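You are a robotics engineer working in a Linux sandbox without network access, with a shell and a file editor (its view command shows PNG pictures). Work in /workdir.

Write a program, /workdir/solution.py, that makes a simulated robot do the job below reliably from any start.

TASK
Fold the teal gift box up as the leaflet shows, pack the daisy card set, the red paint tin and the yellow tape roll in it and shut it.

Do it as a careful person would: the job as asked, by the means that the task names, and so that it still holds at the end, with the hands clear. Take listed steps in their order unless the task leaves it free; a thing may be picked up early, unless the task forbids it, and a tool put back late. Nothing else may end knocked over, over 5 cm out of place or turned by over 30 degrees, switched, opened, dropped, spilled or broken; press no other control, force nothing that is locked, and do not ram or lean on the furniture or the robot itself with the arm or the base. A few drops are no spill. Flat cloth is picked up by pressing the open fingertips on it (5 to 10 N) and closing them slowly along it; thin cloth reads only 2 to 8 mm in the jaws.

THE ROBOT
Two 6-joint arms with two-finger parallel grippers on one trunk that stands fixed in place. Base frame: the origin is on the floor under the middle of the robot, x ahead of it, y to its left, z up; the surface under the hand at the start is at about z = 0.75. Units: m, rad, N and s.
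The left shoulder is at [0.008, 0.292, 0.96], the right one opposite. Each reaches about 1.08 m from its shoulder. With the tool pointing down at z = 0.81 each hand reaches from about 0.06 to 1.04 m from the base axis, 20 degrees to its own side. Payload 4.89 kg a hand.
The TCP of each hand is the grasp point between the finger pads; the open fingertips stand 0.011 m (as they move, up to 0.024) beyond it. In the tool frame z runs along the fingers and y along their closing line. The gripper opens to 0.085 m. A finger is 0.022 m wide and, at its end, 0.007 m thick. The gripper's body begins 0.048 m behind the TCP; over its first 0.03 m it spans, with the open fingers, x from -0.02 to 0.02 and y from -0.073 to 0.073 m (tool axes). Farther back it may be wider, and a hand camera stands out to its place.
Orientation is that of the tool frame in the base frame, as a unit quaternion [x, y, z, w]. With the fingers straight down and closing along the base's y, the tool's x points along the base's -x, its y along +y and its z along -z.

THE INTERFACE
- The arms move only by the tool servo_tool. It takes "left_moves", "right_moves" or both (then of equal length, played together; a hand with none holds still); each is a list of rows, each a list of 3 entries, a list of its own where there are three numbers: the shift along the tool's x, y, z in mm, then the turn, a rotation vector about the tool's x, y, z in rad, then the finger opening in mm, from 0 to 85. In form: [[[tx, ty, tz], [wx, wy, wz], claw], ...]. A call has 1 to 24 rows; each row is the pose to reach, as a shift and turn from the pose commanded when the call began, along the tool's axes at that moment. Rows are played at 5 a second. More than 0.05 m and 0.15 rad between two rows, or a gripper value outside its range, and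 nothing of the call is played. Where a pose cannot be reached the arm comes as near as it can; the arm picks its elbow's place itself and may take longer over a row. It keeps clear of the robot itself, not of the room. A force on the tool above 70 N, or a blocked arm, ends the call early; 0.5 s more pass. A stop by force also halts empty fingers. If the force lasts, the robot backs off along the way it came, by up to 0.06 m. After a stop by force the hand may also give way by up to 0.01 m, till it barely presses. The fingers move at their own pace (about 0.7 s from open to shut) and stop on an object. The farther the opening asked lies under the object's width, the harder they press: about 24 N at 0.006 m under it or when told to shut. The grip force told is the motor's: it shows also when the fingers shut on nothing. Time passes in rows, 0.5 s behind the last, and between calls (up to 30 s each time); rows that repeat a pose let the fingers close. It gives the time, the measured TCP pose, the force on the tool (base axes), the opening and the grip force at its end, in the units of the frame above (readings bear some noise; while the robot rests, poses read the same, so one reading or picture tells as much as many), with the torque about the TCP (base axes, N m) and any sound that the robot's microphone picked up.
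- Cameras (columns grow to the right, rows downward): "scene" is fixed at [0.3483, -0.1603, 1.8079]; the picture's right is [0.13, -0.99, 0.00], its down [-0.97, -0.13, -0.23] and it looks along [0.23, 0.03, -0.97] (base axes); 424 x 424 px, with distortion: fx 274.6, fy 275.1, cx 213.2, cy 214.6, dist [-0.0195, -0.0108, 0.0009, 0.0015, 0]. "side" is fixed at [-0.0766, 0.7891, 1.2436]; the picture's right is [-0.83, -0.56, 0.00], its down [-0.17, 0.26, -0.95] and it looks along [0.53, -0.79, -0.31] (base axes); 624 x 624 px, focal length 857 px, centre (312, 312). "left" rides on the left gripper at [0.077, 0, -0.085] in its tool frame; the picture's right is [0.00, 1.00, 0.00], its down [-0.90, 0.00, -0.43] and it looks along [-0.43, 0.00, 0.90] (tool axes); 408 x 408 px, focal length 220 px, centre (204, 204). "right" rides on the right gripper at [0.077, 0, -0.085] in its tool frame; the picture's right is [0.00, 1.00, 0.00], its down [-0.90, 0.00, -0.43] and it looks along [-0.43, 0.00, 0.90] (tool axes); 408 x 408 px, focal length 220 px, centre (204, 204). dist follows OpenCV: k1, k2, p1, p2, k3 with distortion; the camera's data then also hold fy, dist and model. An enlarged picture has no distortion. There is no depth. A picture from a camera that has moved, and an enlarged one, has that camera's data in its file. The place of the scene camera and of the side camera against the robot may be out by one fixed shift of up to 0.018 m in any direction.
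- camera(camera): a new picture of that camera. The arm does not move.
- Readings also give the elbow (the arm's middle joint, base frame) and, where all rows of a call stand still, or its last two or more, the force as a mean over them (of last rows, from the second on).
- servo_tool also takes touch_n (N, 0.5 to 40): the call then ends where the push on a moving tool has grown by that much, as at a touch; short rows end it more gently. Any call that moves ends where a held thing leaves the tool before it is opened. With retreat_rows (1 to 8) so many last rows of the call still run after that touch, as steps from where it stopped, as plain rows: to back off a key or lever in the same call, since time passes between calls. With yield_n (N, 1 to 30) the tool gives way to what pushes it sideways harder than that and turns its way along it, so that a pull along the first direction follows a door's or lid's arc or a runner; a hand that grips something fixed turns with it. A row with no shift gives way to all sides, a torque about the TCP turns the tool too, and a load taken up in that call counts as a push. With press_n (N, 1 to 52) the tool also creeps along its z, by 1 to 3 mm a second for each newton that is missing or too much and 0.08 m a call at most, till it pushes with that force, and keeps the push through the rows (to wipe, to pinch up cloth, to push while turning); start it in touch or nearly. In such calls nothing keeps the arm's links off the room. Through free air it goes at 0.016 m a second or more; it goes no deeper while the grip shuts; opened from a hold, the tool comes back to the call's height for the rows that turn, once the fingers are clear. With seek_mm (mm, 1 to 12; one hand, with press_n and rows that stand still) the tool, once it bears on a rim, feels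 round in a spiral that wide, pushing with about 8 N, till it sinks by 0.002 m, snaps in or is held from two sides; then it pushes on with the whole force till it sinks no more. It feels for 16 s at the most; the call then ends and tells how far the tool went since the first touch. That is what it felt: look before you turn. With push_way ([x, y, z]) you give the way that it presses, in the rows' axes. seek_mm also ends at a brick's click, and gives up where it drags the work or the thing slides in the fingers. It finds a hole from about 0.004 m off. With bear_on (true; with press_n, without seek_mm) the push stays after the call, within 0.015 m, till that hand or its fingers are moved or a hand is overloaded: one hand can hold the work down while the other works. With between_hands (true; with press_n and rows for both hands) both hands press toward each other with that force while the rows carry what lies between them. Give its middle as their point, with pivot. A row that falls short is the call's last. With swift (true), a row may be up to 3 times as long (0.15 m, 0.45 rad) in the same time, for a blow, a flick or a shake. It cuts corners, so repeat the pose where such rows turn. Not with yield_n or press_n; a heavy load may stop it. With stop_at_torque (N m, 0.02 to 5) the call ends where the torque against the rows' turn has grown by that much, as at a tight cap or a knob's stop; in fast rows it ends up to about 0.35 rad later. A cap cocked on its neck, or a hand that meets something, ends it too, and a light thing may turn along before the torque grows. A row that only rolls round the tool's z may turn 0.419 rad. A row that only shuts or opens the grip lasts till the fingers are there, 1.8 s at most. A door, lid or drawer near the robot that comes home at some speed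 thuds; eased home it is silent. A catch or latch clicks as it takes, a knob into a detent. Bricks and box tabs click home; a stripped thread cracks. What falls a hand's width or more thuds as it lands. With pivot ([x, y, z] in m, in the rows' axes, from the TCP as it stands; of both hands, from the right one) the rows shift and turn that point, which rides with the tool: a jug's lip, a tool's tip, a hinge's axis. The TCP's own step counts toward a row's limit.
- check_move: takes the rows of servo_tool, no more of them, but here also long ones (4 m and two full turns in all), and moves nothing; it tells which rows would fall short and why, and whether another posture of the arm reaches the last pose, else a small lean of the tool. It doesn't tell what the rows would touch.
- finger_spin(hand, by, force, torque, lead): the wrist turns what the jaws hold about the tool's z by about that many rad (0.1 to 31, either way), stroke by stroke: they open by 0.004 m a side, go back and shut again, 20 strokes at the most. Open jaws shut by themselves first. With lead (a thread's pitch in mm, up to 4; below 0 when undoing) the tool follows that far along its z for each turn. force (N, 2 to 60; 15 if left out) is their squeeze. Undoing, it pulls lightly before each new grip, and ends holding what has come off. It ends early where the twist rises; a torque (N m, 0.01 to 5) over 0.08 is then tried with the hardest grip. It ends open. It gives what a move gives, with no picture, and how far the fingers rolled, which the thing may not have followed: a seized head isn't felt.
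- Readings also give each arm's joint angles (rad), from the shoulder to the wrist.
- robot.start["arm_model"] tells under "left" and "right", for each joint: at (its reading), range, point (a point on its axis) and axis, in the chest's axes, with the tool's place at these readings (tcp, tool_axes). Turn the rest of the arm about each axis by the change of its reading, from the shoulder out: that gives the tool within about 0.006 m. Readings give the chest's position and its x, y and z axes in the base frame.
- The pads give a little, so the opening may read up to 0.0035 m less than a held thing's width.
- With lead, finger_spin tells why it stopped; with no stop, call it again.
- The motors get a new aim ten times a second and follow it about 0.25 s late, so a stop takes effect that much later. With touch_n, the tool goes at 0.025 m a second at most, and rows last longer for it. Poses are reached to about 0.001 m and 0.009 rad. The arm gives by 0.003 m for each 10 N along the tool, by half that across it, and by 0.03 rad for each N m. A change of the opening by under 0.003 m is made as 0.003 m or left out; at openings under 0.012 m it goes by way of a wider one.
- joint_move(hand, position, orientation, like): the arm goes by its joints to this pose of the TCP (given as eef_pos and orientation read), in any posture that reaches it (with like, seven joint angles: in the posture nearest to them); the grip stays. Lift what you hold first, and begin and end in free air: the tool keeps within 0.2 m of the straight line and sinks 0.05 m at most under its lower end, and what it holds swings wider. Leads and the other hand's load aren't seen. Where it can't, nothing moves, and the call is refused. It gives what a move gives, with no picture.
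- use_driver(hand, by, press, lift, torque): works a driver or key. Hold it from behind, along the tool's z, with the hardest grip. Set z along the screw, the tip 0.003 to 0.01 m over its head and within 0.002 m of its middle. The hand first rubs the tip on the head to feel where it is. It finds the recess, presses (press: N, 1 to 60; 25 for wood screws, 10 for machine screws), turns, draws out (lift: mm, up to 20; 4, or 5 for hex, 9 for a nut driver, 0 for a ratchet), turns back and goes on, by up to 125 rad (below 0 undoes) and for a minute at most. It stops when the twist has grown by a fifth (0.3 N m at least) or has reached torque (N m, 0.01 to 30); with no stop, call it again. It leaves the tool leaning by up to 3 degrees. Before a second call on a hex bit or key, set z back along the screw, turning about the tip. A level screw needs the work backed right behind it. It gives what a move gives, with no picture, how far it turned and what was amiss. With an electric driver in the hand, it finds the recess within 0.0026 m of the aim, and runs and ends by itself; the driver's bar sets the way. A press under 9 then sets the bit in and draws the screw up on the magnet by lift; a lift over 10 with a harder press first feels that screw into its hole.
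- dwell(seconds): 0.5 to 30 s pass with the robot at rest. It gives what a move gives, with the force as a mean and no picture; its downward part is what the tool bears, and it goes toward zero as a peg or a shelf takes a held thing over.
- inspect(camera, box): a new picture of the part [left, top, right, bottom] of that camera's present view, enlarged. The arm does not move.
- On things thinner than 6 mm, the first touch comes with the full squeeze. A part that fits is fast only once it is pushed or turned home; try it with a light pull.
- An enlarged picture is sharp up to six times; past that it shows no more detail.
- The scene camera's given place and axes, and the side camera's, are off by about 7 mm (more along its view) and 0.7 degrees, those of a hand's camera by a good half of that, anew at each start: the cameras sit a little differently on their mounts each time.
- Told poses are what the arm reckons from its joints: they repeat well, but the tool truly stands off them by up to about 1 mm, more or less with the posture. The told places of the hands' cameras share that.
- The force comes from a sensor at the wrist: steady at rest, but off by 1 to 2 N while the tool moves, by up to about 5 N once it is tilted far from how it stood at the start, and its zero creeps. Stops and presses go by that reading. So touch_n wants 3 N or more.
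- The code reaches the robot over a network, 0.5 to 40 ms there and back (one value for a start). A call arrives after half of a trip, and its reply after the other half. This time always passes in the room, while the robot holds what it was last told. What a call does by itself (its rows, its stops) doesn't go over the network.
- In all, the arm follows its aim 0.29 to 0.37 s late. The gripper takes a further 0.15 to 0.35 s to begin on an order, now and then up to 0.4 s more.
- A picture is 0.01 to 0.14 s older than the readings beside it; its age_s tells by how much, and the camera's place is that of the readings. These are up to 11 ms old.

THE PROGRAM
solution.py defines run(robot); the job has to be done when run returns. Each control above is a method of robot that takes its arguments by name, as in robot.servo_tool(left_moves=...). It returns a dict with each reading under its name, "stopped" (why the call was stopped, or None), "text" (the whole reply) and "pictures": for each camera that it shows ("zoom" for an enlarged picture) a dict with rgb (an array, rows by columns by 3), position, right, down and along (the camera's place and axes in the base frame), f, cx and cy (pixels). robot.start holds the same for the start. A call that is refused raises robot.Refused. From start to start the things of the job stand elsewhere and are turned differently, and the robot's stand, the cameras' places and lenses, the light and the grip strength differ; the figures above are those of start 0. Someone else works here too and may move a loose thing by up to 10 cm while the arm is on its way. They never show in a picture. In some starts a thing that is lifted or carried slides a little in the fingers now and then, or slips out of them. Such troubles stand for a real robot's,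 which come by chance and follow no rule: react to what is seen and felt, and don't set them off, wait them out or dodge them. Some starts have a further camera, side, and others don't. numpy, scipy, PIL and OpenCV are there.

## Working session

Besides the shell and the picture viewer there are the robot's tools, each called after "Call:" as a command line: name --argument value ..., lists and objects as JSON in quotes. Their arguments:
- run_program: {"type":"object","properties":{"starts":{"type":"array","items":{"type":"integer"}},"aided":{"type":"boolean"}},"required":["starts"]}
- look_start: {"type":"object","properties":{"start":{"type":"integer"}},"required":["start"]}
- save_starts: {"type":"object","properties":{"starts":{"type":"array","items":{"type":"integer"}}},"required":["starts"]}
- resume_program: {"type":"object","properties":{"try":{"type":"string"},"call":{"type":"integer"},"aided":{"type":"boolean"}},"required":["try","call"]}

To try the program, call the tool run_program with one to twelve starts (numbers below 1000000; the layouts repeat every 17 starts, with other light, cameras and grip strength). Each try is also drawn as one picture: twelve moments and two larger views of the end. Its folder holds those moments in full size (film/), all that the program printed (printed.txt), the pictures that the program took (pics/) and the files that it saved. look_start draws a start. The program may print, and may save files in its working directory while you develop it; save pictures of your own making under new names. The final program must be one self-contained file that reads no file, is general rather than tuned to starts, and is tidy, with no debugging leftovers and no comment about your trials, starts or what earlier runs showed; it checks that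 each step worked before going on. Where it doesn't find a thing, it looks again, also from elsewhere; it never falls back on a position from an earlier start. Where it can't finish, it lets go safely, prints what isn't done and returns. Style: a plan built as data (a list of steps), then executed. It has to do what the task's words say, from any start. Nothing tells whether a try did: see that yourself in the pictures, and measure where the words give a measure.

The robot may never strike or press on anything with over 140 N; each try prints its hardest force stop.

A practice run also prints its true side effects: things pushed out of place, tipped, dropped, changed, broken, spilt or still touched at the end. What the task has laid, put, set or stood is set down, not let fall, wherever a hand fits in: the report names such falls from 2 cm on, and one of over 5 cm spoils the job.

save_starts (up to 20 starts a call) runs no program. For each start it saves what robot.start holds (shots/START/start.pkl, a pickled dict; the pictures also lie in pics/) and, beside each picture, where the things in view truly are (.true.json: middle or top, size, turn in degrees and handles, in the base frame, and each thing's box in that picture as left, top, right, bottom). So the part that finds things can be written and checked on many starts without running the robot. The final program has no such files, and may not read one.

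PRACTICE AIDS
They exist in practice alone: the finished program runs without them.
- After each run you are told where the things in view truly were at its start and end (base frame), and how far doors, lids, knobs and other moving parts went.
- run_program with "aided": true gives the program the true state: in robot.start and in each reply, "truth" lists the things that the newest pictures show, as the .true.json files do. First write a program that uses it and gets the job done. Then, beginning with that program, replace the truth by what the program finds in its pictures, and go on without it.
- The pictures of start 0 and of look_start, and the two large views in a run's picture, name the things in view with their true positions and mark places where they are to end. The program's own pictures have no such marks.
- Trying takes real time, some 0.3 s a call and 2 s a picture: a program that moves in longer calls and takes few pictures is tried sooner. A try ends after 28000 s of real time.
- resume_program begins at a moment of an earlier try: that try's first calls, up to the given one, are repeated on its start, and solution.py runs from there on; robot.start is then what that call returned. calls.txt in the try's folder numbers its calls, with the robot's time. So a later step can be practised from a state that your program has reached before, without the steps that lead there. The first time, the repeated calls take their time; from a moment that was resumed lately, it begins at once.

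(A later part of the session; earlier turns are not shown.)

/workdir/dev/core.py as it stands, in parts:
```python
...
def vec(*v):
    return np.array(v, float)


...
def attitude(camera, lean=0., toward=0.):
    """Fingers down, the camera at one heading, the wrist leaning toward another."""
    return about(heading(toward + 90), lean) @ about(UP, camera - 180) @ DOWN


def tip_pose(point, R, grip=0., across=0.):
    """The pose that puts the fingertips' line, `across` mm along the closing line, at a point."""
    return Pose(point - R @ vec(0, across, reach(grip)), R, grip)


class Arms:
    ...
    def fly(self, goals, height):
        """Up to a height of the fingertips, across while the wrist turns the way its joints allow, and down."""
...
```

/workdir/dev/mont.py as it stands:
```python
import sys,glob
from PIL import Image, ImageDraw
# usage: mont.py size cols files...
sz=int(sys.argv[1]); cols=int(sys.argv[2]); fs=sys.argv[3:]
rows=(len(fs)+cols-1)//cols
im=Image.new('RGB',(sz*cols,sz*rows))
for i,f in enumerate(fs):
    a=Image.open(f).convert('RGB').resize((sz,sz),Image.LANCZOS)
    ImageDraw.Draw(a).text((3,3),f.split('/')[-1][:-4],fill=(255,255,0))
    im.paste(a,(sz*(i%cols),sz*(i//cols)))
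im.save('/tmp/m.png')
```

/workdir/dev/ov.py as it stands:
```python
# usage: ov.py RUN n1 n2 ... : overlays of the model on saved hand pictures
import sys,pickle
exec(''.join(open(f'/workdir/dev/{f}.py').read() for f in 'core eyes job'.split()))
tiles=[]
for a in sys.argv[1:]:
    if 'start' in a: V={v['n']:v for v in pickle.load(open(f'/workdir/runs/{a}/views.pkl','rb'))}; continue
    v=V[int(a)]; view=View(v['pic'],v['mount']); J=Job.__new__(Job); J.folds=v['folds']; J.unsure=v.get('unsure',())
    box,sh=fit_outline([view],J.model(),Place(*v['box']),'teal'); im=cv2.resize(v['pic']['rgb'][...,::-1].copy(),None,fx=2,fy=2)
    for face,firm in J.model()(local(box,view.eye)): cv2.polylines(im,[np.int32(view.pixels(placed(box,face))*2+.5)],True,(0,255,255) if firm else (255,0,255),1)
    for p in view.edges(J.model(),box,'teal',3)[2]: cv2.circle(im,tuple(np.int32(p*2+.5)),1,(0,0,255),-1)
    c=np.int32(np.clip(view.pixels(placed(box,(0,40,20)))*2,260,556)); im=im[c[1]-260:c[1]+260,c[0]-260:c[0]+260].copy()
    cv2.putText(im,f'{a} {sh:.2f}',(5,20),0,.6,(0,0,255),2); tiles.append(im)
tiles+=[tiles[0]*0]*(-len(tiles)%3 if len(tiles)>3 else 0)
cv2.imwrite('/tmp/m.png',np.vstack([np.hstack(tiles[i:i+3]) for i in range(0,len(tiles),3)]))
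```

```bash
cd /workdir; for s in 8 16; do echo == $s; sed -n '/STEP 20/,$p' runs/048_start$s/notes.txt | cut -c1-200 | head -40; done; for s in 11 12; do echo == $s; sed -n '/STEP 12/,$p' runs/048_start$s/notes.txt | cut -c1-200 | head -50; done
```

```text
== 8
[301 626s] STEP 20 pack the yellow tape roll
[306 635s]    see yellow True [ 314.5 -401.6   -0. ] err[ -0.5  -0.6 -11. ] 
[308 637s]    TEXT right hand out of reach, approached as far as the arm can: row 1 (row 1: the arm would meet the robot's body; short by 0.004 m and 0.0 rad)
[309 638s]    TEXT right hand out of reach, approached as far as the arm can: row 1 (row 1: the arm would meet the robot's body; short by 0.011 m and 0.0 rad)
[310 639s]    TEXT right hand out of reach, approached as far as the arm can: row 1 (row 1: the arm would meet the robot's body; short by 0.016 m and 0.0 rad)
[311 640s]    TEXT right hand out of reach, approached as far as the arm can: row 1 (row 1: the arm would meet the robot's body; short by 0.022 m and 0.0 rad)
[312 641s]    TEXT right hand out of reach, approached as far as the arm can: row 1 (row 1: the arm would meet the robot's body; short by 0.028 m and 0.0 rad)
[313 642s]    TEXT right hand out of reach, approached as far as the arm can: row 1 (row 1: the arm would meet the robot's body; short by 0.034 m and 0.0 rad)
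[314 642s]    TEXT right hand out of reach, approached as far as the arm can: row 1 (row 1: the arm would meet the robot's body; short by 0.039 m and 0.0 rad)
[318 648s]    see yellow True [ 314.3 -401.4   -0. ] err[ -0.7  -0.4 -11. ] 
[320 650s]    TEXT right hand out of reach, approached as far as the arm can: row 1 (row 1: the arm would meet the robot's body; short by 0.006 m and 0.0 rad)
[321 651s]    TEXT right hand out of reach, approached as far as the arm can: row 1 (row 1: the arm would meet the robot's body; short by 0.013 m and 0.0 rad)
[322 652s]    TEXT right hand out of reach, approached as far as the arm can: row 1 (row 1: the arm would meet the robot's body; short by 0.018 m and 0.0 rad)
[323 653s]    TEXT right hand out of reach, approached as far as the arm can: row 1 (row 1: the arm would meet the robot's body; short by 0.024 m and 0.0 rad)
[324 654s]    TEXT right hand out of reach, approached as far as the arm can: row 1 (row 1: the arm would meet the robot's body; short by 0.03 m and 0.0 rad)
[325 655s]    TEXT right hand out of reach, approached as far as the arm can: row 1 (row 1: the arm would meet the robot's body; short by 0.036 m and 0.0 rad)
[326 656s]    TEXT right hand out of reach, approached as far as the arm can: row 1 (row 1: the arm would meet the robot's body; short by 0.021 m and 0.0 rad)
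[327 656s]    TEXT right hand out of reach, approached as far as the arm can: row 1 (row 1: the arm would meet the robot's body; short by 0.021 m and 0.0 rad)
[328 657s]    TEXT right hand out of reach, approached as far as the arm can: row 1 (row 1: the arm would meet the robot's body; short by 0.021 m and 0.0 rad)
[332 662s]    see yellow True [ 314.4 -401.7    0. ] err[ -0.6  -0.7 -11. ] 
[334 665s]    TEXT right hand out of reach, approached as far as the arm can: row 1 (row 1: the arm would meet the robot's body; short by 0.005 m and 0.0 rad)
[335 666s]    TEXT right hand out of reach, approached as far as the arm can: row 1 (row 1: the arm would meet the robot's body; short by 0.011 m and 0.0 rad)
[336 667s]    TEXT right hand out of reach, approached as far as the arm can: row 1 (row 1: the arm would meet the robot's body; short by 0.017 m and 0.0 rad)
[337 668s]    TEXT right hand out of reach, approached as far as the arm can: row 1 (row 1: the arm would meet the robot's body; short by 0.023 m and 0.0 rad)
[338 668s]    TEXT right hand out of reach, approached as far as the arm can: row 1 (row 1: the arm would meet the robot's body; short by 0.028 m and 0.0 rad)
[339 669s]    TEXT right hand out of reach, approached as far as the arm can: row 1 (row 1: the arm would meet the robot's body; short by 0.034 m and 0.0 rad)
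[340 670s]    TEXT right hand out of reach, approached as far as the arm can: row 1 (row 1: the arm would meet the robot's body; short by 0.04 m and 0.0 rad)
[344 675s]    see yellow True [ 314.7 -401.7    0. ] err[ -0.3  -0.7 -11. ] 
[346 678s]    TEXT right hand out of reach, approached as far as the arm can: row 1 (row 1: the arm would meet the robot's body; short by 0.004 m and 0.0 rad)
[347 679s]    TEXT right hand out of reach, approached as far as the arm can: row 1 (row 1: the arm would meet the robot's body; short by 0.01 m and 0.0 rad)
[348 680s]    TEXT right hand out of reach, approached as far as the arm can: row 1 (row 1: the arm would meet the robot's body; short by 0.016 m and 0.0 rad)
[349 680s]    TEXT right hand out of reach, approached as far as the arm can: row 1 (row 1: the arm would meet the robot's body; short by 0.022 m and 0.0 rad)
[350 681s]    TEXT right hand out of reach, approached as far as the arm can: row 1 (row 1: the arm would meet the robot's body; short by 0.027 m and 0.0 rad)
[351 682s]    TEXT right hand out of reach, approached as far as the arm can: row 1 (row 1: the arm would meet the robot's body; short by 0.033 m and 0.0 rad)
[352 683s]    TEXT right hand out of reach, approached as far as the arm can: row 1 (row 1: the arm would meet the robot's body; short by 0.039 m and 0.0 rad)
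[356 688s]    see yellow True [ 314.2 -401.5    0. ] err[ -0.8  -0.5 -11. ] 
[358 691s]    TEXT right hand out of reach, approached as far as the arm can: row 1 (row 1: the arm would meet the robot's body; short by 0.005 m and 0.0 rad)
[359 692s]    TEXT right hand out of reach, approached as far as the arm can: row 1 (row 1: the arm would meet the robot's body; short by 0.011 m and 0.0 rad)
[360 692s]    TEXT right hand out of reach, approached as far as the arm can: row 1 (row 1: the arm would meet the robot's body; short by 0.016 m and 0.0 rad)
[361 693s]    TEXT right hand out of reach, approached as far as the arm can: row 1 (row 1: the arm would meet the robot's body; short by 0.022 m and 0.0 rad)
== 16
[414 821s] STEP 20 pack the yellow tape roll
[418 828s]    see yellow True [ 413.6 -315.5  -33.7] err[ -0.4   0.5 -11.7] 
[427 843s]    see yellow True [ 413.3 -315.    -0. ] err[-0.7  0.  22. ] 
[436 858s]    see yellow True [ 412.9 -314.6   45. ] err[-1.1  0.4 66. ] 
[445 877s]    see yellow True [ 413.1 -314.2    0. ] err[-0.9  0.8 21. ] 
[454 897s]    see yellow True [ 413.5 -313.7    0. ] err[-0.5  0.3 20. ] 
[463 916s]    see yellow True [ 413.7 -313.4   -0. ] err[-1.3  0.6 20. ] 
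[472 936s]    see yellow True [ 414. -313.    0.] err[-1.  1. 19.] 
[484 960s]    amiss the yellow tape roll could not be picked up 
[487 963s]    see yellow True [ 414.4 -312.2  -45. ] err[ -0.6   0.8 -26. ] 
[496 983s]    see yellow True [ 413.9 -311.7   45. ] err[-1.1  1.3 64. ] 
[505 1002s]    see yellow True [ 413.4 -310.8   -0. ] err[-0.6  1.2 18. ] 
[514 1017s]    see yellow True [ 413.7 -310.7   -0. ] err[-0.3  0.3 18. ] 
[523 1036s]    see yellow True [ 413. -310.    0.] err[-1.  1. 17.] 
[532 1056s]    see yellow True [ 413.4 -309.5  -45. ] err[ -0.6   0.5 -28. ] 
[541 1075s]    see yellow True [ 414.1 -309.4    0. ] err[-0.9  0.6 17. ] 
[553 1100s]    amiss the yellow tape roll could not be picked up 
[554 1100s]    failed BW=39 FW=89 IW=89 LF=48 LFE=90 LLW=93 LS=90 RFE=90 RLW=101 WT=90 err[ 1.  -0.8 -0.4]
== 11
[227 433s] STEP 12 raise the back wall
[232 443s]    share right 80 
[232 443s]    located [562.3  46.2  -0.1] FW=89 IW=87 LBE=83 LFE=90 LS=90 RBE=85 RFE=90 RS=90 WT=92 err[0.7 0.2 0.5] 
[243 471s]    back up [0.1 0.4 0.7] BW=89 FW=89 IW=89 L=11 LBE=89 LFE=90 LS=90 RFE=90 RS=90 WT=90 err[1.1 2.  0.1]
[247 480s]    share left 48 
[247 480s]    located [561.4  42.4   0.3] BW=38 FW=89 IW=89 LBE=84 LFE=90 LS=90 RBE=85 RFE=90 RS=90 WT=90 err[ 0.6 -1.6  0.3] 
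[247 480s] STEP 13 bend the left wing
[253 494s]    bent 3.2 BW=63 FW=89 IW=89 LFE=90 LLW=120 LS=90 RFE=90 RS=90 WT=90 err[ 0.6 -1.6  0.3]
[256 500s] STEP 14 fold in the left wing
[261 519s]    squeezed 6.8 BW=68 FW=89 IW=89 LBE=88 LFE=90 LLW=166 LS=90 RFE=90 RS=90 WT=90 err[-1.  -1.8  2.5]
[262 522s] STEP 15 bend the right wing
[267 535s]    bent 3.2 BW=65 FW=89 IW=89 LBE=87 LF=-5 LFE=90 LS=90 RFE=90 RLW=118 RS=90 WT=90 err[ 1.8 -2.6  0.9]
[270 542s] STEP 16 fold in the right wing
[276 557s]    squeezed 0.0 BW=60 FW=89 IW=89 LBE=87 LFE=90 LS=90 RBE=87 RFE=90 RLW=102 RS=90 WT=90 err[ 6.  -2.2 -6.9]
[277 561s]    amiss its check failed 
[283 574s]    squeezed 0.0 BW=27 FW=89 IW=89 LBE=83 LFE=90 LS=90 RBE=85 RFE=90 RLW=62 RS=90 WT=90 err[ 5.4 -2.2 -6.3]
[284 578s]    amiss its check failed 
[285 578s]    failed BW=26 FW=89 IW=89 LBE=83 LFE=90 LS=90 RBE=85 RFE=90 RLW=48 RS=90 WT=90 err[ 5.  -2.2 -6.5]
== 12
[213 404s] STEP 12 raise the back wall
[218 415s]    share right 82 
[218 415s]    located [562.2  41.7  -4.6] FW=89 IW=86 LBE=83 LFE=90 LS=90 RBE=83 RFE=90 RS=90 WT=93 err[-0.2 -0.3 -0.1] 
[230 443s]    back up [0.5 0.  1.5] BW=89 FW=89 IW=88 L=10 LBE=89 LFE=90 LS=90 RFE=90 RS=90 WT=91 err[-0.2  2.7 -0.1]
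[234 452s]    share left 43 
[234 452s]    share left 39 
[247 472s]    share left 0 
[247 472s]    share left 0 
[258 484s]    amiss the box does not have the shape that it should have by now 
[262 493s]    share right 11 
[262 493s]    share right 44 
[272 509s]    share right 0 
[272 509s]    share right 18 
[284 523s]    amiss the box does not have the shape that it should have by now 
[285 523s]    failed BW=39 LBE=85 RBE=85 RS=90 WT=91 err[ 6.7 70.1 -0.1]
```

```bash
cd /workdir; python3 dev/ov.py 048_start12 218 234 048_start11 247 048_start7 265 322 382; ls runs/048_start12/pics | tail -12; sed -n '/^41[5-9] \|^42[0-7] /p' runs/048_start16/log.txt | cut -c1-330
```

```text
308_zoom.json
308_zoom.png
310_zoom.json
310_zoom.png
315_zoom.json
315_zoom.png
319_zoom.json
319_zoom.png
321_zoom.json
321_zoom.png
329_zoom.json
329_zoom.png
415 servo_tool t=824.5 [500.4 419.4 994.2] F[ 0.1  0.1 -0.8] w0.0 q[-0.309, -0.105, 0.0, 2.058, 1.953, 1.569, -0.316] | [ 441.1 -450.4 1023.4] F[-0.3 -0.2 -0.2] w14.1 q[-0.44, -0.284, 0.0, 2.119, 1.829, 1.569, -0.438]
416 servo_tool t=827.1 [500.8 420.3 994. ] F[-0.2  0.6 -0.9] w0.0 q[-0.311, -0.103, 0.0, 2.058, 1.953, 1.569, -0.318] | [ 413.8 -314.5  917.5] F[-0.6 -0.4  0.4] w85.1 q[-0.079, -0.194, 0.0, 2.353, 2.159, 1.574, -0.024]
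417 servo_tool t=828.0 [500.7 420.3 994. ] F[-0.2  0.5 -1.1] w0.0 q[-0.311, -0.103, 0.0, 2.058, 1.953, 1.569, -0.318] | [ 413.7 -314.6  917.5] F[-0.6 -0.3  0.2] w85.1 q[-0.079, -0.194, 0.0, 2.353, 2.159, 1.574, -0.024]
419 servo_tool t=829.5 [500.8 420.4 994. ] F[-0.4  0.2 -0.3] w0.0 q[-0.311, -0.103, 0.0, 2.058, 1.955, 1.569, -0.318] | [ 413.8 -315.4  816.8] F[-0.4 -0.1  0.1] w66.2 q[-0.082, 0.059, 0.0, 2.491, 2.553, 1.574, -0.028]
420 servo_tool t=831.8 [500.9 420.3 994. ] F[ 0.1  0.9 -0.5] w0.0 q[-0.311, -0.103, 0.0, 2.058, 1.953, 1.569, -0.318] | [ 413.6 -315.6  777. ] F[-0.4 -0.3  0.3] w66.2 q[-0.082, 0.197, 0.0, 2.524, 2.724, 1.574, -0.028]
421 servo_tool t=833.8 [500.8 420.3 994. ] F[ 0.1  0.6 -0.7] w0.0 q[-0.311, -0.103, 0.0, 2.058, 1.953, 1.569, -0.318] | [ 413.6 -315.6  777. ] F[-0.3 -0.1  0.4] w43.7 q[-0.082, 0.197, 0.0, 2.524, 2.724, 1.574, -0.028]
422 servo_tool t=835.0 [500.8 420.2 994. ] F[ 0.   0.9 -1.1] w0.0 q[-0.311, -0.103, 0.0, 2.058, 1.953, 1.569, -0.318] | [ 413.5 -315.6  807.3] F[-0.5  0.  -0.5] w43.7 q[-0.082, 0.089, 0.0, 2.501, 2.595, 1.574, -0.028]
423 servo_tool t=836.8 [500.8 420.3 994. ] F[ 0.   0.8 -0.8] w0.0 q[-0.311, -0.103, 0.0, 2.058, 1.953, 1.569, -0.318] | [ 413.2 -315.   777.2] F[-0.5 -0.2  0.4] w43.7 q[-0.08, 0.195, 0.0, 2.525, 2.723, 1.574, -0.026]
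424 servo_tool t=838.8 [500.8 420.3 994. ] F[-0.1  0.5 -0.8] w0.0 q[-0.311, -0.103, 0.0, 2.058, 1.953, 1.569, -0.318] | [ 413.3 -315.1  777.3] F[-0.7 -0.3  0.5] w66.2 q[-0.08, 0.195, 0.0, 2.524, 2.724, 1.574, -0.026]
425 servo_tool t=842.3 [500.9 420.3 994. ] F[0.4 0.9 0.1] w0.0 q[-0.311, -0.103, 0.0, 2.058, 1.953, 1.569, -0.318] | [ 413.3 -315.5  917. ] F[-0.6 -0.1  0.1] w85.1 q[-0.084, -0.195, 0.0, 2.356, 2.162, 1.573, -0.03]
426 servo_tool t=843.1 [500.8 420.3 994. ] F[ 0.2  0.6 -0.3] w0.0 q[-0.311, -0.103, 0.0, 2.058, 1.953, 1.569, -0.318] | [ 413.3 -315.4  917.1] F[-0.6  0.   0.2] w85.1 q[-0.084, -0.197, 0.0, 2.356, 2.162, 1.573, -0.03]
```

View /tmp/m.png

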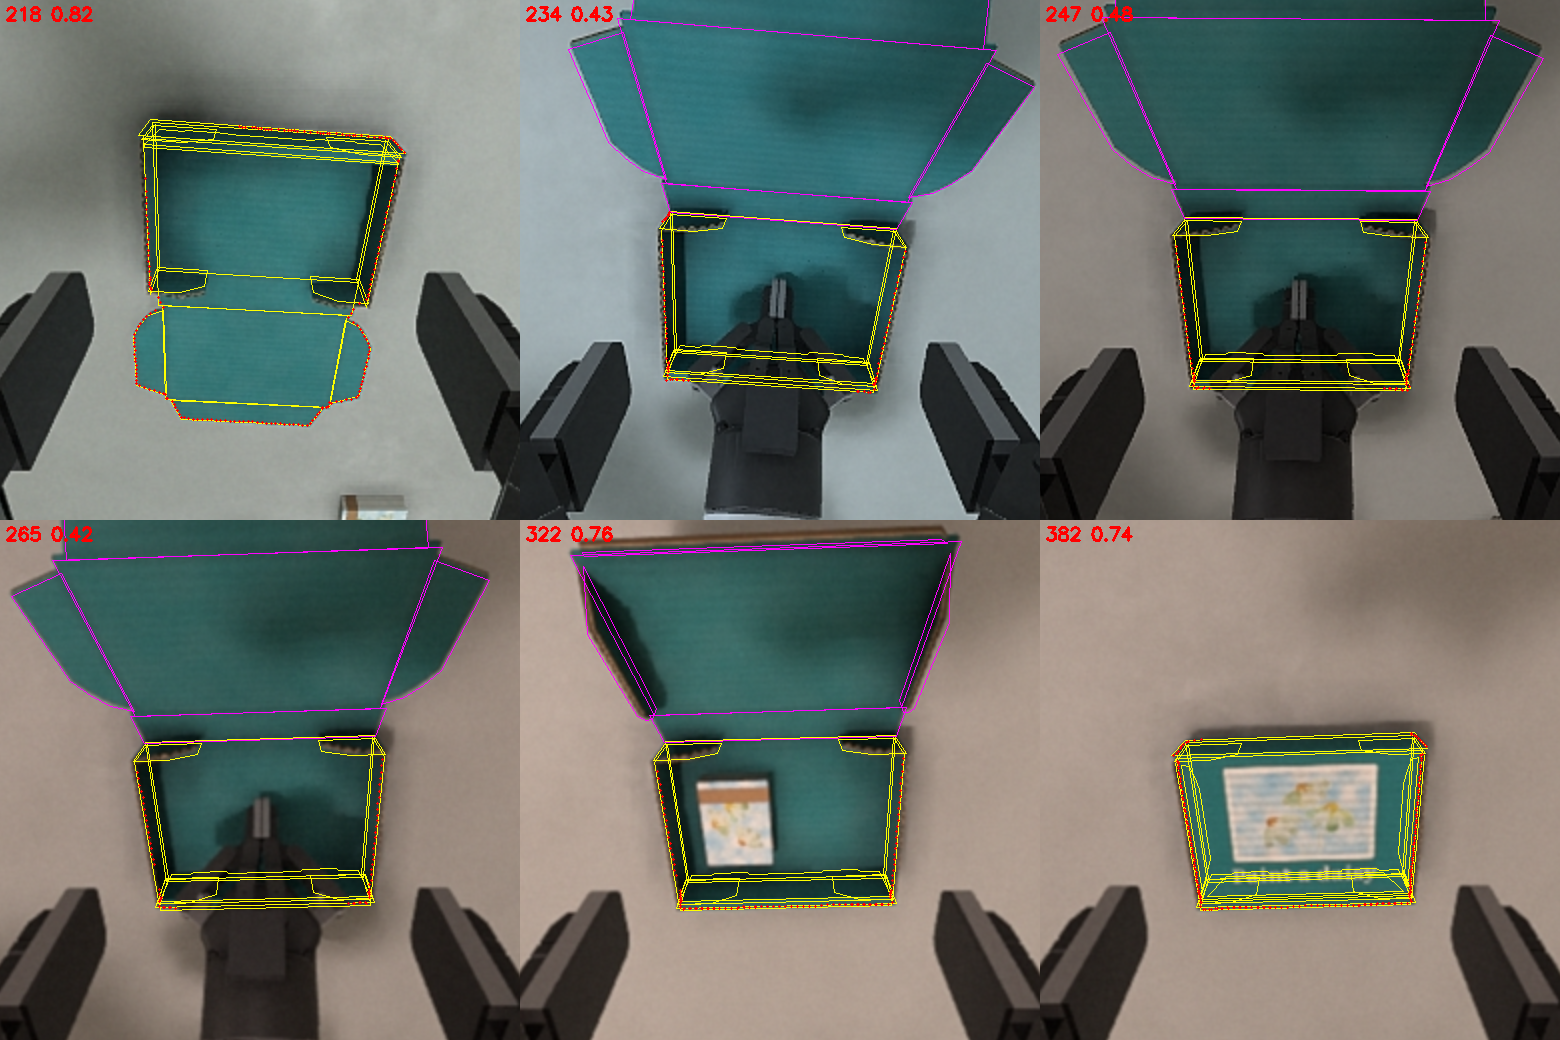

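```bash
cd /workdir; for s in 7 14 8 16; do echo == $s; sed -n '/STEP 18/,/STEP 21/p' runs/048_start$s/notes.txt | grep STEP; done; sed -n '/^34[3-9] /p' runs/048_start7/log.txt | cut -c1-120; grep -n "STEP 20" -A3 runs/048_start14/notes.txt; head -c 1500 runs/048_start16/calls.txt | head -5; sed -n '/^42[0-4]\b/p' runs/048_start16/calls.txt | cut -c1-400
```

```text
== 7
[302 614s] STEP 18 pack the daisy card set
[322 654s] STEP 19 pack the red paint tin
[338 686s] STEP 20 pack the yellow tape roll
[354 719s] STEP 21 shut the lid
== 14
[281 550s] STEP 18 pack the daisy card set
[302 589s] STEP 19 pack the red paint tin
[320 622s] STEP 20 pack the yellow tape roll
[339 659s] STEP 21 shut the lid
== 8
[262 550s] STEP 18 pack the daisy card set
[282 592s] STEP 19 pack the red paint tin
[301 626s] STEP 20 pack the yellow tape roll
== 16
[307 607s] STEP 18 pack the daisy card set
[326 646s] STEP 19 pack the red paint tin
[414 821s] STEP 20 pack the yellow tape roll
343 servo_tool t=695.9 [421.3 675.1 775.9] F[-0.1 -0.2  0.3] w65.9 q[-0.922, 0.325, 0.0, 2.321, 2.644, 1.571, -0.175] | 
344 servo_tool t=698.2 [421.3 675.1 775.9] F[-0.2 -0.3  0.3] w44.0 q[-0.922, 0.325, 0.0, 2.321, 2.644, 1.571, -0.175] | 
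345 servo_tool t=699.4 [421.7 675.2 805.7] F[-0.6 -0.5 -0.6] w44.0 q[-0.922, 0.243, 0.0, 2.304, 2.545, 1.571, -0.175] | 
346 servo_tool t=704.5 [392.6  48.  809. ] F[-0.7 -0.1 -0.4] w44.0 q[0.567, 0.337, 0.0, 2.149, 2.487, 1.567, -1.005] | [
347 servo_tool t=707.2 [596.6  29.9 832.4] F[-1.  -0.1 -0.1] w44.0 q[0.426, 0.595, 0.0, 1.628, 2.224, 1.573, -1.108] | [
348 servo_tool t=708.2 [596.7  29.8 810.3] F[-0.3 -0.3  0.3] w44.0 q[0.426, 0.627, 0.0, 1.641, 2.269, 1.573, -1.108] | [
349 servo_tool t=710.9 [596.6  29.9 778.1] F[-0.8 -0.6  0.2] w44.0 q[0.426, 0.677, 0.0, 1.656, 2.334, 1.573, -1.108] | [
96:[320 622s] STEP 20 pack the yellow tape roll
97-[325 630s]    see yellow True [ 616.5 -394.8    0. ] err[ 0.5  0.2 61. ] 
98-[339 659s]    share left 79 
99-[339 659s]    located [566.6  50.6  -1.8] BW=39 IW=89 LBE=85 LF=48 LLW=95 LS=90 RBE=84 RLW=94 RS=89 WT=90 err[ 0.7 -1.4  0.2] 
1 3.8 s servo_tool
2 4.7 s servo_tool
3 4.7 s inspect
4 5.5 s servo_tool
5 5.6 s inspect
420 831.8 s servo_tool
421 833.8 s servo_tool
422 835.0 s servo_tool
423 836.8 s servo_tool
424 838.8 s servo_tool
```

```bash
cd /workdir; sed -n '/^2\(4[7-9]\|[5-7][0-9]\) /p' runs/048_start11/log.txt | sed 's/q\[[^]]*\]//g' | cut -c1-200; ls runs/048_start11/pics | grep png | tail -12
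```

```text
248 servo_tool t=484.8 [403.  217.2 858.5] F[-0.1 -0.2  0.1] w76.4  | [560.3  43.  778.6] F[ 2.6  0.  40.3] w0.0 
249 servo_tool t=485.6 [403.9 218.8 858.4] F[0.6 0.  0. ] w76.4  | [560.3  43.  778.6] F[ 0.7 -0.6 41.1] w0.0 
250 servo_tool t=488.0 [445.6 186.4 894.2] F[ 0.7  0.8 -0.1] w23.6  | [560.3  43.  778.6] F[ 0.6 -0.6 41. ] w0.0 
251 servo_tool t=490.2 [445.5 187.4 894.1] F[ 0.   0.9 -0.1] w3.2  | [560.3  43.  778.6] F[ 0.2 -1.  41.6] w0.0 
252 servo_tool t=494.3 [488.4 166.  905.4] F[-1.4  1.3  0.8] w3.2  | [560.2  43.  778.6] F[ 0.  -0.5 40.8] w0.0 
254 servo_tool t=496.6 [460.7 165.4 905.4] F[-0.5  0.7 -2.2] w2.8  | [560.2  43.  778.6] F[ 0.8 -0.4 40.7] w0.0 
255 servo_tool t=498.4 [461.1 165.4 905.8] F[ 0.   0.2 -0.2] w26.0  | [560.2  43.  778.6] F[ 0.4 -0.5 40.9] w0.0 
256 servo_tool t=499.6 [440.1 129.6 924.1] F[0.1 0.1 0.1] w26.0  | [560.2  43.  778.6] F[ 0.5 -0.5 41. ] w0.0 
257 servo_tool t=505.1 [417.9 221.3 854.8] F[0.3 0.4 0.6] w80.8  | [560.2  43.  778.6] F[ 0.5 -0.3 40.5] w0.0 
258 servo_tool t=508.5 [460.8 174.2 899.3] F[ 0.1  0.8 -0.2] w34.8  | [561.5  43.  778.7] F[ 3.7  0.4 40.2] w0.0 
259 servo_tool t=510.5 [472.7 167.4 902.3] F[-2.2  1.3 -0.9] w32.0  | [561.5  43.  778.7] F[ 4.   0.4 39.9] w0.0 
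260 servo_tool t=518.6 [477.5 166.4 903.6] F[-4.2  1.   0.1] w6.8  | [561.5  43.  778.7] F[ 4.3  0.4 39.9] w0.0 
262 servo_tool t=522.5 [428.3 219.1 860.1] F[0.8 0.8 0.5] w75.6  | [561.5  43.  778.7] F[ 4.3  0.2 39.9] w0.0 
263 servo_tool t=526.5 [718.1 221.3 858.2] F[-0.2  0.4  0.2] w75.6  | [561.4  42.9 778.7] F[ 3.8  2.4 40.4] w0.0 
264 servo_tool t=528.9 [676.3 189.3 893.4] F[-0.2  0.9  0.2] w23.6  | [561.4  42.8 778.7] F[ 3.7  2.6 40.2] w0.0 
265 servo_tool t=531.1 [675.7 189.6 893.8] F[-1.5  1.3  0.1] w2.8  | [561.3  42.8 778.7] F[ 3.8  2.4 39.6] w0.0 
266 servo_tool t=535.2 [637.4 167.5 906.8] F[ 9.9  1.4 -0.2] w3.2  | [559.2  43.7 778.7] F[-1.9  2.4 41.8] w0.0 
268 servo_tool t=537.5 [659.2 167.4 906.7] F[-7.8  2.9  3.8] w3.2  | [559.4  43.7 778.7] F[-0.5  3.1 40.8] w0.0 
269 servo_tool t=540.3 [661.5 167.  905.7] F[-0.9  0.2  0.1] w26.0  | [559.4  43.7 778.7] F[-0.5  2.6 40.7] w0.0 
270 servo_tool t=541.6 [682.  131.7 924.4] F[-0.1  0.1 -0.2] w26.0  | [559.4  43.7 778.7] F[-0.8  3.  40.9] w0.0 
271 servo_tool t=547.0 [703.7 227.2 856.6] F[-0.7  8.5  6.6] w82.4  | [559.4  43.6 778.7] F[-0.1  2.3 40.8] w0.0 
272 servo_tool t=548.0 [702.7 219.6 852.3] F[0.8 0.8 0.3] w81.2  | [559.5  43.4 778.7] F[-0.9  2.2 41. ] w0.0 
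273 servo_tool t=551.4 [661.5 170.7 897.5] F[ 4.1  0.4 -2. ] w34.8  | [555.9  41.9 778.6] F[-9.4 -3.4 41.4] w0.0 
274 servo_tool t=553.5 [649.6 165.  901. ] F[ 4.6  1.3 -0.7] w32.0  | [555.   42.9 778.7] F[-10.7  -1.2  41.8] w0.0 
275 servo_tool t=557.1 [643.1 163.6 900.9] F[ 2.   0.7 -0.4] w0.0  | [555.1  42.9 778.7] F[-10.   -1.3  41.9] w0.0 
277 servo_tool t=561.0 [691.9 216.1 858.3] F[-0.2  0.2  0.3] w76.4  | [555.3  42.9 778.7] F[-9.6 -0.8 41.8] w0.0 
278 servo_tool t=563.8 [702.4 219.2 852.7] F[-0.3  0.3  0.3] w81.2  | [555.4  42.9 778.7] F[-9.  -1.  41.4] w0.0 
279 servo_tool t=564.6 [702.6 223.5 855.5] F[0.  0.3 0.6] w81.2  | [555.5  42.9 778.7] F[-9.1 -1.5 41.7] w0.0 
252_zoom.png
260_zoom.png
262_zoom.png
272_zoom.png
284_zoom.png
288_zoom.png
295_zoom.png
304_zoom.png
310_zoom.png
320_zoom.png
328_zoom.png
330_zoom.png
```

```bash
cd /workdir; python3 dev/mont.py 520 3 runs/048_start11/pics/{284,288,295,304,310,320}_zoom.png; for s in 7 8 14 16; do echo == $s;  sed -n '/STEP 13/,/STEP 18/p' runs/048_start$s/notes.txt | cut -c1-150; done
```

```text
== 7
[265 511s] STEP 13 bend the left wing
[270 525s]    bent 3.2 BW=62 FW=89 IW=88 LFE=90 LLW=120 LS=90 RBE=87 RFE=90 RS=90 WT=91 err[ 0.4 -1.6  0. ]
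[273 531s] STEP 14 fold in the left wing
[278 550s]    squeezed 6.1 BW=68 FW=89 IW=88 LBE=88 LFE=90 LLW=172 LS=90 RFE=90 RS=90 WT=91 err[ 0.4 -1.4  0.2]
[279 554s] STEP 15 bend the right wing
[285 568s]    bent 3.2 BW=61 FW=89 IW=88 LBE=87 LFE=90 LS=90 RFE=90 RLW=119 RS=90 WT=91 err[ 0.2 -1.4  0.4]
[288 573s] STEP 16 fold in the right wing
[293 592s]    squeezed 5.6 BW=68 FW=89 IW=88 LFE=90 LS=90 RBE=88 RFE=90 RLW=172 RS=90 WT=91 err[ 0.8 -1.4  0.2]
[294 596s] STEP 17 fold in the flap
[299 609s]    bent 2.9 BW=34 FW=89 IW=88 L=2 LF=96 LFE=90 LS=90 RBE=84 RFE=90 RS=90 WT=91 err[ 1.  -1.6 -0.1]
[302 614s] STEP 18 pack the daisy card set
== 8
[226 452s] STEP 13 bend the left wing
[231 465s]    bent 3.3 BW=62 FW=89 IW=89 LFE=90 LLW=120 LS=90 RFE=90 RS=90 WT=90 err[ 0.7 -1.5  0.3]
[234 471s] STEP 14 fold in the left wing
[239 486s]    squeezed 6.0 BW=68 FW=89 IW=89 LFE=90 LLW=172 LS=90 RBE=88 RFE=90 RS=90 WT=90 err[ 0.7 -0.7  0.5]
[240 490s] STEP 15 bend the right wing
[245 503s]    bent 3.3 BW=61 FW=89 IW=89 LFE=90 LS=90 RBE=87 RFE=90 RLW=120 RS=90 WT=90 err[ 0.7 -0.5  0.3]
[248 508s] STEP 16 fold in the right wing
[253 527s]    squeezed 6.0 BW=68 FW=89 IW=89 LFE=90 LS=90 RBE=88 RFE=90 RLW=172 RS=90 WT=90 err[ 1.1 -0.7 -0.1]
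[254 531s] STEP 17 fold in the flap
[259 544s]    bent 2.7 BW=33 FW=89 IW=89 L=2 LF=96 LFE=90 LS=90 RBE=86 RFE=90 RS=90 WT=90 err[ 1.1 -0.7 -0.1]
[262 550s] STEP 18 pack the daisy card set
== 14
[244 457s] STEP 13 bend the left wing
[250 472s]    bent 3.1 BW=63 FW=89 IW=89 LFE=90 LLW=120 LS=90 RBE=87 RFE=90 RS=89 WT=90 err[ 0.9 -1.2  0.3]
[253 477s] STEP 14 fold in the left wing
[258 492s]    squeezed 5.9 BW=67 FW=89 IW=89 LFE=90 LLW=172 LS=90 RBE=88 RFE=90 RS=89 WT=90 err[ 0.7 -1.2  0.4]
[259 496s] STEP 15 bend the right wing
[264 509s]    bent 3.1 BW=62 FW=89 IW=89 LFE=90 LS=90 RBE=87 RFE=90 RLW=119 RS=89 WT=90 err[ 0.7 -1.2  0.4]
[267 514s] STEP 16 fold in the right wing
[272 528s]    squeezed 5.5 BW=67 FW=89 IW=89 LFE=90 LS=90 RBE=87 RFE=90 RLW=172 RS=89 WT=90 err[ 0.9 -1.2  0.3]
[273 532s] STEP 17 fold in the flap
[278 545s]    bent 2.7 BW=33 FW=89 IW=89 L=2 LF=96 LFE=90 LS=90 RBE=83 RFE=90 RS=89 WT=90 err[ 0.9 -1.2  0.3]
[281 550s] STEP 18 pack the daisy card set
== 16
[271 512s] STEP 13 bend the left wing
[276 526s]    bent 3.0 BW=61 FW=89 IW=89 LFE=90 LLW=120 LS=90 RBE=87 RFE=90 RS=89 WT=90 err[ 1.2 -1.1 -0.3]
[279 531s] STEP 14 fold in the left wing
[284 545s]    squeezed 5.9 BW=67 FW=89 IW=89 LFE=90 LLW=172 LS=90 RBE=87 RFE=90 RS=89 WT=90 err[ 1.2 -1.1 -0.3]
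[285 549s] STEP 15 bend the right wing
[290 561s]    bent 3.3 BW=61 FW=89 IW=89 LFE=90 LS=90 RFE=90 RLW=119 RS=89 WT=90 err[ 1.  -1.3  0.1]
[293 567s] STEP 16 fold in the right wing
[298 586s]    squeezed 5.9 BW=68 FW=89 IW=89 LFE=90 LS=90 RBE=87 RFE=90 RLW=171 RS=89 WT=90 err[ 1.4 -1.1 -0.3]
[299 590s] STEP 17 fold in the flap
[304 602s]    bent 3.3 BW=34 FW=89 IW=89 L=2 LBE=85 LF=96 LFE=90 LS=90 RFE=90 RS=89 WT=90 err[ 1.6 -1.1 -0.3]
[307 607s] STEP 18 pack the daisy card set
```

View /tmp/m.png

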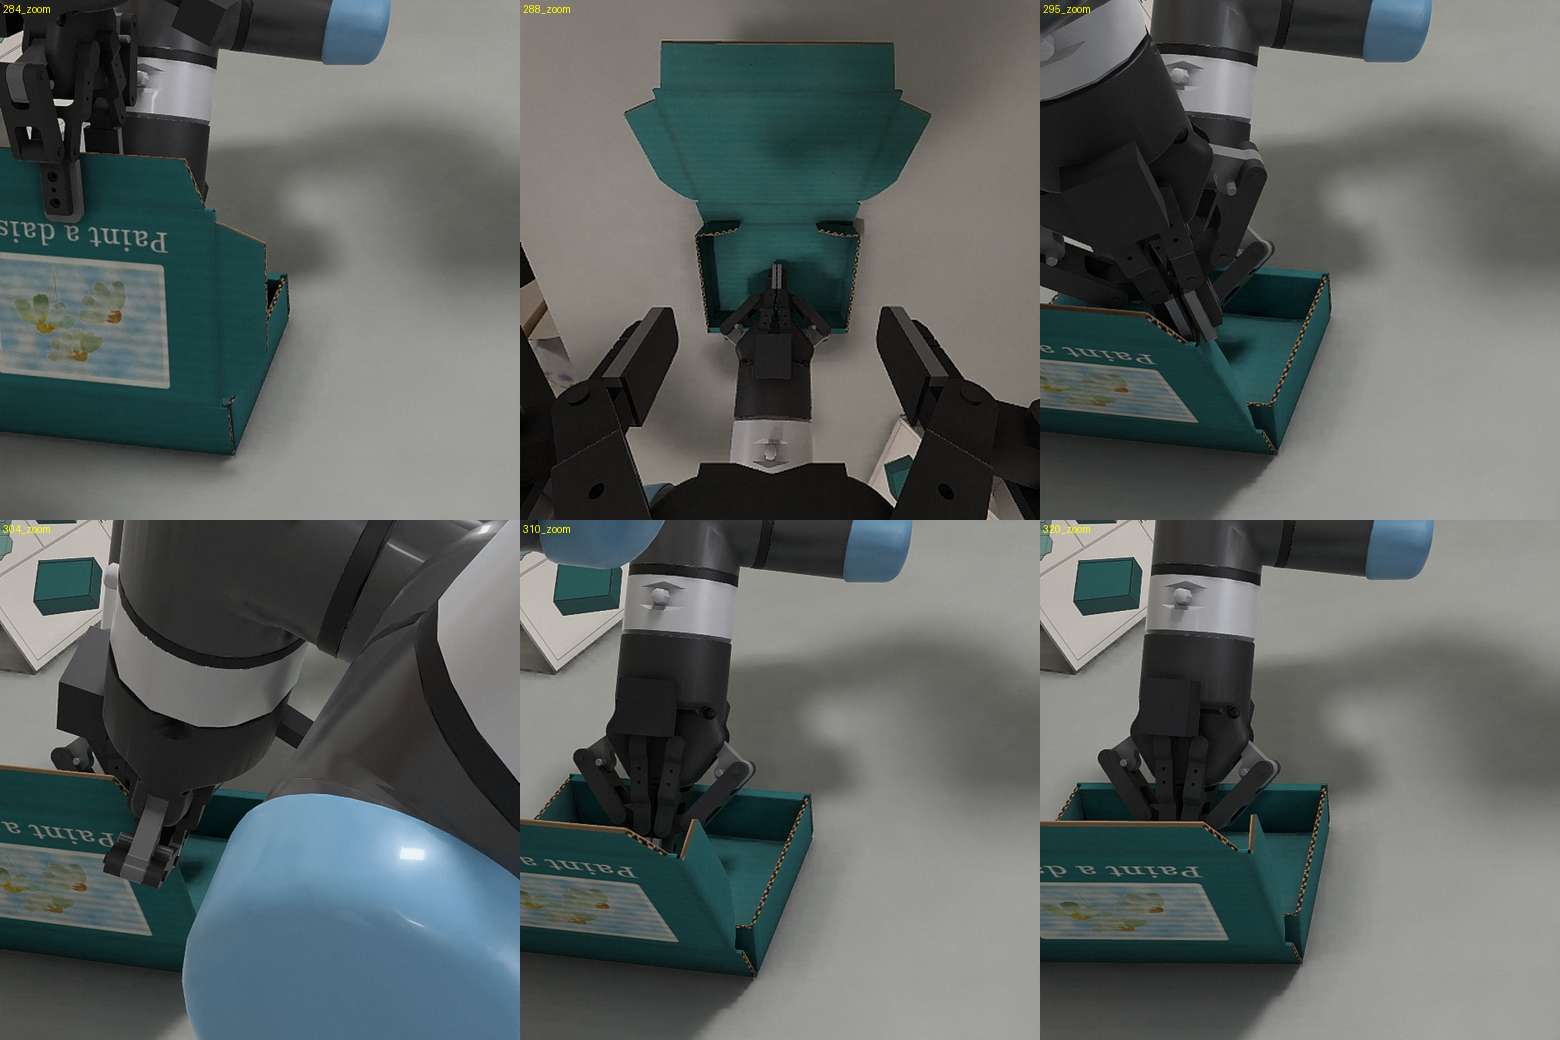

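```bash
cd /workdir; sed -n '/STEP 19/,/STEP 20/p' runs/048_start16/notes.txt | cut -c1-150; sed -n '/^3\(2[7-9]\|3[0-9]\) /p' runs/048_start16/log.txt | sed 's/q\[[^]]*\]//g' | cut -c1-100; sed -n '1,/STEP 1 /p' runs/048_start16/notes.txt | cut -c1-150; grep -h "ear \[" runs/048_start16/notes.txt
```

```text
[326 646s] STEP 19 pack the red paint tin
[330 651s]    see red True [430.5 574.9  -0.5] err[-0.5 -0.1 -0.5] 
[339 667s]    see red True [430.8 574.8  -0.4] err[-0.2  0.8 -0.4] 
[348 686s]    see red True [430.8 574.3  -0.7] err[-1.2  0.3 -0.7] 
[357 705s]    see red True [430.9 574.3  -0.6] err[-1.1  0.3 -0.6] 
[366 725s]    see red True [431.2 574.   -0.7] err[ 0.2 -0.  -0.7] 
[375 744s]    see red True [431.2 573.7  -0.8] err[ 0.2  0.7 -0.8] 
[384 764s]    see red True [430.9 573.7  -1. ] err[-0.1 -0.3  0. ] 
[396 789s]    amiss the red paint tin could not be picked up 
[399 792s]    see red True [431.1 573.9  -1.1] err[-0.9 -0.1 -0.1] 
[414 821s]    share left 80 
[414 821s]    located [562.8  43.2   3.4] BW=39 IW=89 LBE=85 LF=48 LLW=93 LS=90 RBE=84 RLW=101 RS=89 WT=90 err[ 0.9 -0.8 -0.5] 
[414 821s]    see red True [596.9  72.7   3.2] err[-0.1  0.7 -0.8] 
[414 821s] STEP 20 pack the yellow tape roll
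327 servo_tool t=649.8 [434.5 574.9 917.8] F[0.7 0.8 0. ] w85.1  | [ 441.2 -450.2 1023.4] F[-0.4  0.
328 servo_tool t=650.6 [431.7 573.7 916.5] F[0.8 0.9 0. ] w85.1  | [ 441.1 -450.4 1023.4] F[-0.3 -0.
329 servo_tool t=651.4 [431.7 573.7 916.5] F[ 0.8  0.6 -0.2] w85.1  | [ 441.1 -450.4 1023.4] F[-0.5 
331 servo_tool t=653.0 [430.8 574.  816.4] F[0.4 0.6 0.3] w71.8  | [ 441.  -450.5 1023.4] F[-0.1 -0.
332 servo_tool t=655.2 [431.1 574.5 776.1] F[0.5 0.5 0.1] w71.8  | [ 441.1 -450.3 1023.4] F[-0.4 -0.
333 servo_tool t=657.2 [431.1 574.5 776.1] F[0.2 0.4 0.2] w48.5  | [ 441.1 -450.4 1023.4] F[-0.2  0.
334 servo_tool t=658.5 [430.7 574.  806.5] F[ 0.1  0.4 -1.4] w48.5  | [ 441.1 -450.4 1023.4] F[-0.4 
335 servo_tool t=660.3 [431.4 574.5 776.3] F[ 0.7  0.5 -0.5] w48.5  | [ 441.1 -450.3 1023.4] F[-0.2 
336 servo_tool t=662.5 [431.3 574.5 776.3] F[ 0.8  0.5 -0.2] w71.0  | [ 441.1 -450.4 1023.4] F[-0.2 
337 servo_tool t=665.7 [430.6 574.2 916.6] F[ 0.4  1.  -0.5] w85.1  | [ 441.1 -450.3 1023.4] F[-0.5 
338 servo_tool t=666.6 [430.6 574.1 916.7] F[ 0.3  0.9 -0.8] w85.1  | [ 441.1 -450.4 1023.4] F[-0.3 
[0 0s] STEP 0 clear the way for the blank
[10 17s]    see red True [564.1  74.6  65.5] err[-0.9  0.6  0.5] 
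[19 31s]    see red True [563.7  74.5  65.6] err[-0.3  0.5  0.6] 
[28 50s]    see red True [563.4  75.2  65.6] err[-0.6  0.2  0.6] 
[37 65s]    see red True [563.2  76.2  65.7] err[-0.8  0.2 -0.3] 
[50 90s]    see pastel True [311.6 -58.8  67.2] err[ 1.6 -0.8  0.2] 
[70 122s] STEP 1 bring the blank in front of the robot
[161 307s]    ear [-1.2  2.4 -1.1] 18.1 1.0 
[168 322s]    ear [ 0.3  1.  -0.3] 18.9 0.5 
[187 355s]    ear [-3.6 -3.5  0.3] 18.9 2.1 
[194 370s]    ear [ 0.1 -0.8  0.2] 18.9 0.6 
```

```bash
cd /workdir; sed -n '/^30[4-9] \|^31[0-4] /p' runs/048_start8/log.txt | sed 's/^\([0-9]*\).*|/\1/' ; cat > dev/e30.py <<'EOF'

def run(robot):
    A = Arms(robot)
    print({k: v for k, v in robot.start.items() if 'grip' in k})
    A.fly({'right': tip_pose(vec(440, -450, 1000), attitude(180)), 'left': tip_pose(vec(500, 420, 970), attitude(180))}, 900)
    p0, R0, _ = A.aim['right']
    shown = 0
    for turn in (0, 90, -90):
        print('turn', turn)
        for x in (240, 270, 300, 330, 360):
            line = ''
            for y in (-150, -220, -290, -360, -430, -500, -570):
                back = np.degrees(np.arctan2(-292 - y, 8 - x))
                R = attitude(back + turn)
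                rows = [[(R0.T @ (vec(x, y, z) - p0)).tolist(), Rotation.from_matrix(R0.T @ R).as_rotvec().tolist(), 60] for z in (900, 776)]
                r = robot.check_move(right_moves=rows)
                if shown < 2 and (shown == 0 or 'short' not in r['text']):
                    print(r['text'][:500], list(r)); shown += 1
                m = re.search(r'short by ([0-9.]+) m', r['text'])
                line += ' %4s' % (m.group(1)[1:] if m else '.')
            print(x, line)
EOF
cat dev/core.py dev/e30.py | sed "/note('drift'/d" > solution.py
```

```text
304 [ 320.1 -401.6  917.1] F[0.9 0.2 0.5] w84.9 q[-0.471, -0.593, 0.0, 2.566, 1.972, 1.569, -0.136]
305 [ 320.2 -401.6  917.2] F[1.2 0.4 0.5] w84.9 q[-0.471, -0.593, 0.0, 2.566, 1.972, 1.569, -0.136]
307 [ 315.3 -401.2  817.3] F[0.9 0.1 0.9] w66.0 q[-0.48, -0.3, 0.0, 2.768, 2.461, 1.569, -0.133]
308 [ 315.  -401.2  816.2] F[0.3 0.4 0.5] w66.0 q[-0.48, -0.297, 0.0, 2.77, 2.47, 1.569, -0.133]
309 [ 315.  -401.2  816.3] F[ 0.3 -0.1  0.6] w66.0 q[-0.48, -0.297, 0.0, 2.77, 2.47, 1.569, -0.133]
310 [ 315.  -401.2  816.3] F[ 0.1 -0.1  0.8] w66.0 q[-0.48, -0.297, 0.0, 2.77, 2.47, 1.569, -0.133]
311 [ 315.  -401.2  816.3] F[0.4 0.2 0.4] w66.0 q[-0.48, -0.297, 0.0, 2.77, 2.47, 1.569, -0.133]
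312 [ 315.  -401.2  816.3] F[0.  0.3 0.4] w66.0 q[-0.48, -0.297, 0.0, 2.77, 2.47, 1.569, -0.133]
313 [ 315.  -401.2  816.3] F[ 0.3 -0.1  0.6] w66.0 q[-0.48, -0.297, 0.0, 2.77, 2.47, 1.569, -0.133]
314 [ 315.  -401.2  816.3] F[0.4 0.1 0.6] w66.0 q[-0.48, -0.297, 0.0, 2.77, 2.47, 1.569, -0.133]
```

Call:
run_program --starts '[8]' --aided true

```text
start 8: the program ran to its end; ended at 7 s after 106 calls; force stops 0; side effects: none; picture: runs/049_start8/film.png
truly, at the start (base frame, m): teal gift box middle [0.67, -0.156, 0.751], turned -78.0 degrees; daisy card set middle [0.43, -0.248, 0.759], turned 90.0 degrees; teal gift box inside top [0.671, -0.155, 0.753], turned -78.0 degrees; red paint tin middle [0.669, 0.002, 0.76], turned 12.0 degrees; yellow tape roll middle [0.315, -0.401, 0.759], turned 11.0 degrees; teal gift box left side middle [0.646, -0.047, 0.751], turned to 0.0 degrees (shut 90.0, open 0.0); teal gift box left back ear middle [0.732, -0.029, 0.751], turned to 0.0 degrees (shut 90.0, open 0.0); teal gift box left front ear middle [0.559, -0.067, 0.751], turned to 0.0 degrees (shut 90.0, open 0.0); teal gift box left lid wing middle [0.818, -0.02, 0.751], turned to 0.0 degrees (shut 90.0, open 0.0); teal gift box back wall middle [0.756, -0.137, 0.751], turned to -0.0 degrees (shut 90.0, open 0.0); teal gift box front wall middle [0.583, -0.174, 0.751], turned to -0.0 degrees (shut 90.0, open 0.0); teal gift box wall top middle [0.562, -0.179, 0.751], turned to -0.0 degrees (shut 90.0, open 0.0); teal gift box inner wall middle [0.54, -0.184, 0.751], turned to 0.0 degrees (shut 90.0, open 0.0); teal gift box lid middle [0.837, -0.119, 0.751], turned to 0.0 degrees (shut 90.0, open 0.0); teal gift box right front ear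 middle [0.606, -0.282, 0.751], turned to 0.0 degrees (shut 90.0, open 0.0); teal gift box lid flap middle [0.914, -0.102, 0.751], turned to 0.0 degrees (shut 90.0, open 0.0)
truly, at the end (base frame, m): teal gift box middle [0.67, -0.156, 0.751], turned -78.0 degrees; daisy card set middle [0.43, -0.248, 0.759], turned 90.0 degrees; teal gift box inside top [0.671, -0.155, 0.753], turned -78.0 degrees; red paint tin middle [0.669, 0.002, 0.76], turned 12.0 degrees; yellow tape roll middle [0.315, -0.401, 0.759], turned 11.0 degrees; teal gift box right front ear middle [0.606, -0.282, 0.751], turned to 0.0 degrees (shut 90.0, open 0.0); teal gift box inner wall middle [0.54, -0.184, 0.751], turned to 0.0 degrees (shut 90.0, open 0.0); leaflet middle [0.782, -0.545, 0.883], turned -98.0 degrees; teal gift box wall top middle [0.562, -0.179, 0.751], turned to -0.0 degrees (shut 90.0, open 0.0); teal gift box front wall middle [0.583, -0.174, 0.751], turned to -0.0 degrees (shut 90.0, open 0.0); teal gift box right side middle [0.693, -0.264, 0.751], turned to 0.0 degrees (shut 90.0, open 0.0)
truly, parts that move: teal gift box left side turns from 90 (shut) to 0 (open) degrees: 0 at the start, 0 to 0 on the way, 0 at the end; teal gift box left back ear turns from 90 (shut) to 0 (open) degrees: 0 at the start, 0 to 0 on the way, 0 at the end; teal gift box left front ear turns from 90 (shut) to 0 (open) degrees: 0 at the start, 0 to 0 on the way, 0 at the end; teal gift box left lid wing turns from 90 (shut) to 0 (open) degrees: 0 at the start, 0 to 0 on the way, 0 at the end; teal gift box back wall turns from 90 (shut) to 0 (open) degrees: -0 at the start, -0 to -0 on the way, -0 at the end; teal gift box front wall turns from 90 (shut) to 0 (open) degrees: -0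 at the start, -0 to -0 on the way, -0 at the end; teal gift box wall top turns from 90 (shut) to 0 (open) degrees: -0 at the start, -0 to -0 on the way, -0 at the end; teal gift box inner wall turns from 90 (shut) to 0 (open) degrees: 0 at the start, 0 to 0 on the way, 0 at the end
{'left_gripper_width': 0.0852, 'left_grip_force': 0.1, 'right_gripper_width': 0.0852, 'right_grip_force': 0.1}
turn 0
every row is in reach ['stopped', 'text', 'every row is in reach', 'truth', 'pictures']
240     . .011 .115 .034 .035  .02 .065
every row is in reach ['stopped', 'text', 'every row is in reach', 'truth', 'pictures']
270     .    . .052 .123 .008 .089 .036
300     .    .    . .052 .059 .044    .
330     .    .    .    . .006    .    .
360     .    .    .    .    .    .    .
turn 90
240     . .011 .076 .019 .034 .006 .065
270     .    . .052  .08 .085 .075 .036
300     .    .    . .052 .059 .044    .
330     .    .    .    . .006    .    .
360     .    .    .    .    .    .    .
turn -90
240     . .011 .076 .019 .033 .004 .065
270     .    . .052  .08 .085 .075 .036
300     .    .    . .052 .059 .044    .
330     .    .    .    . .006    .    .
360     .    .    .    .    .    .    .
```

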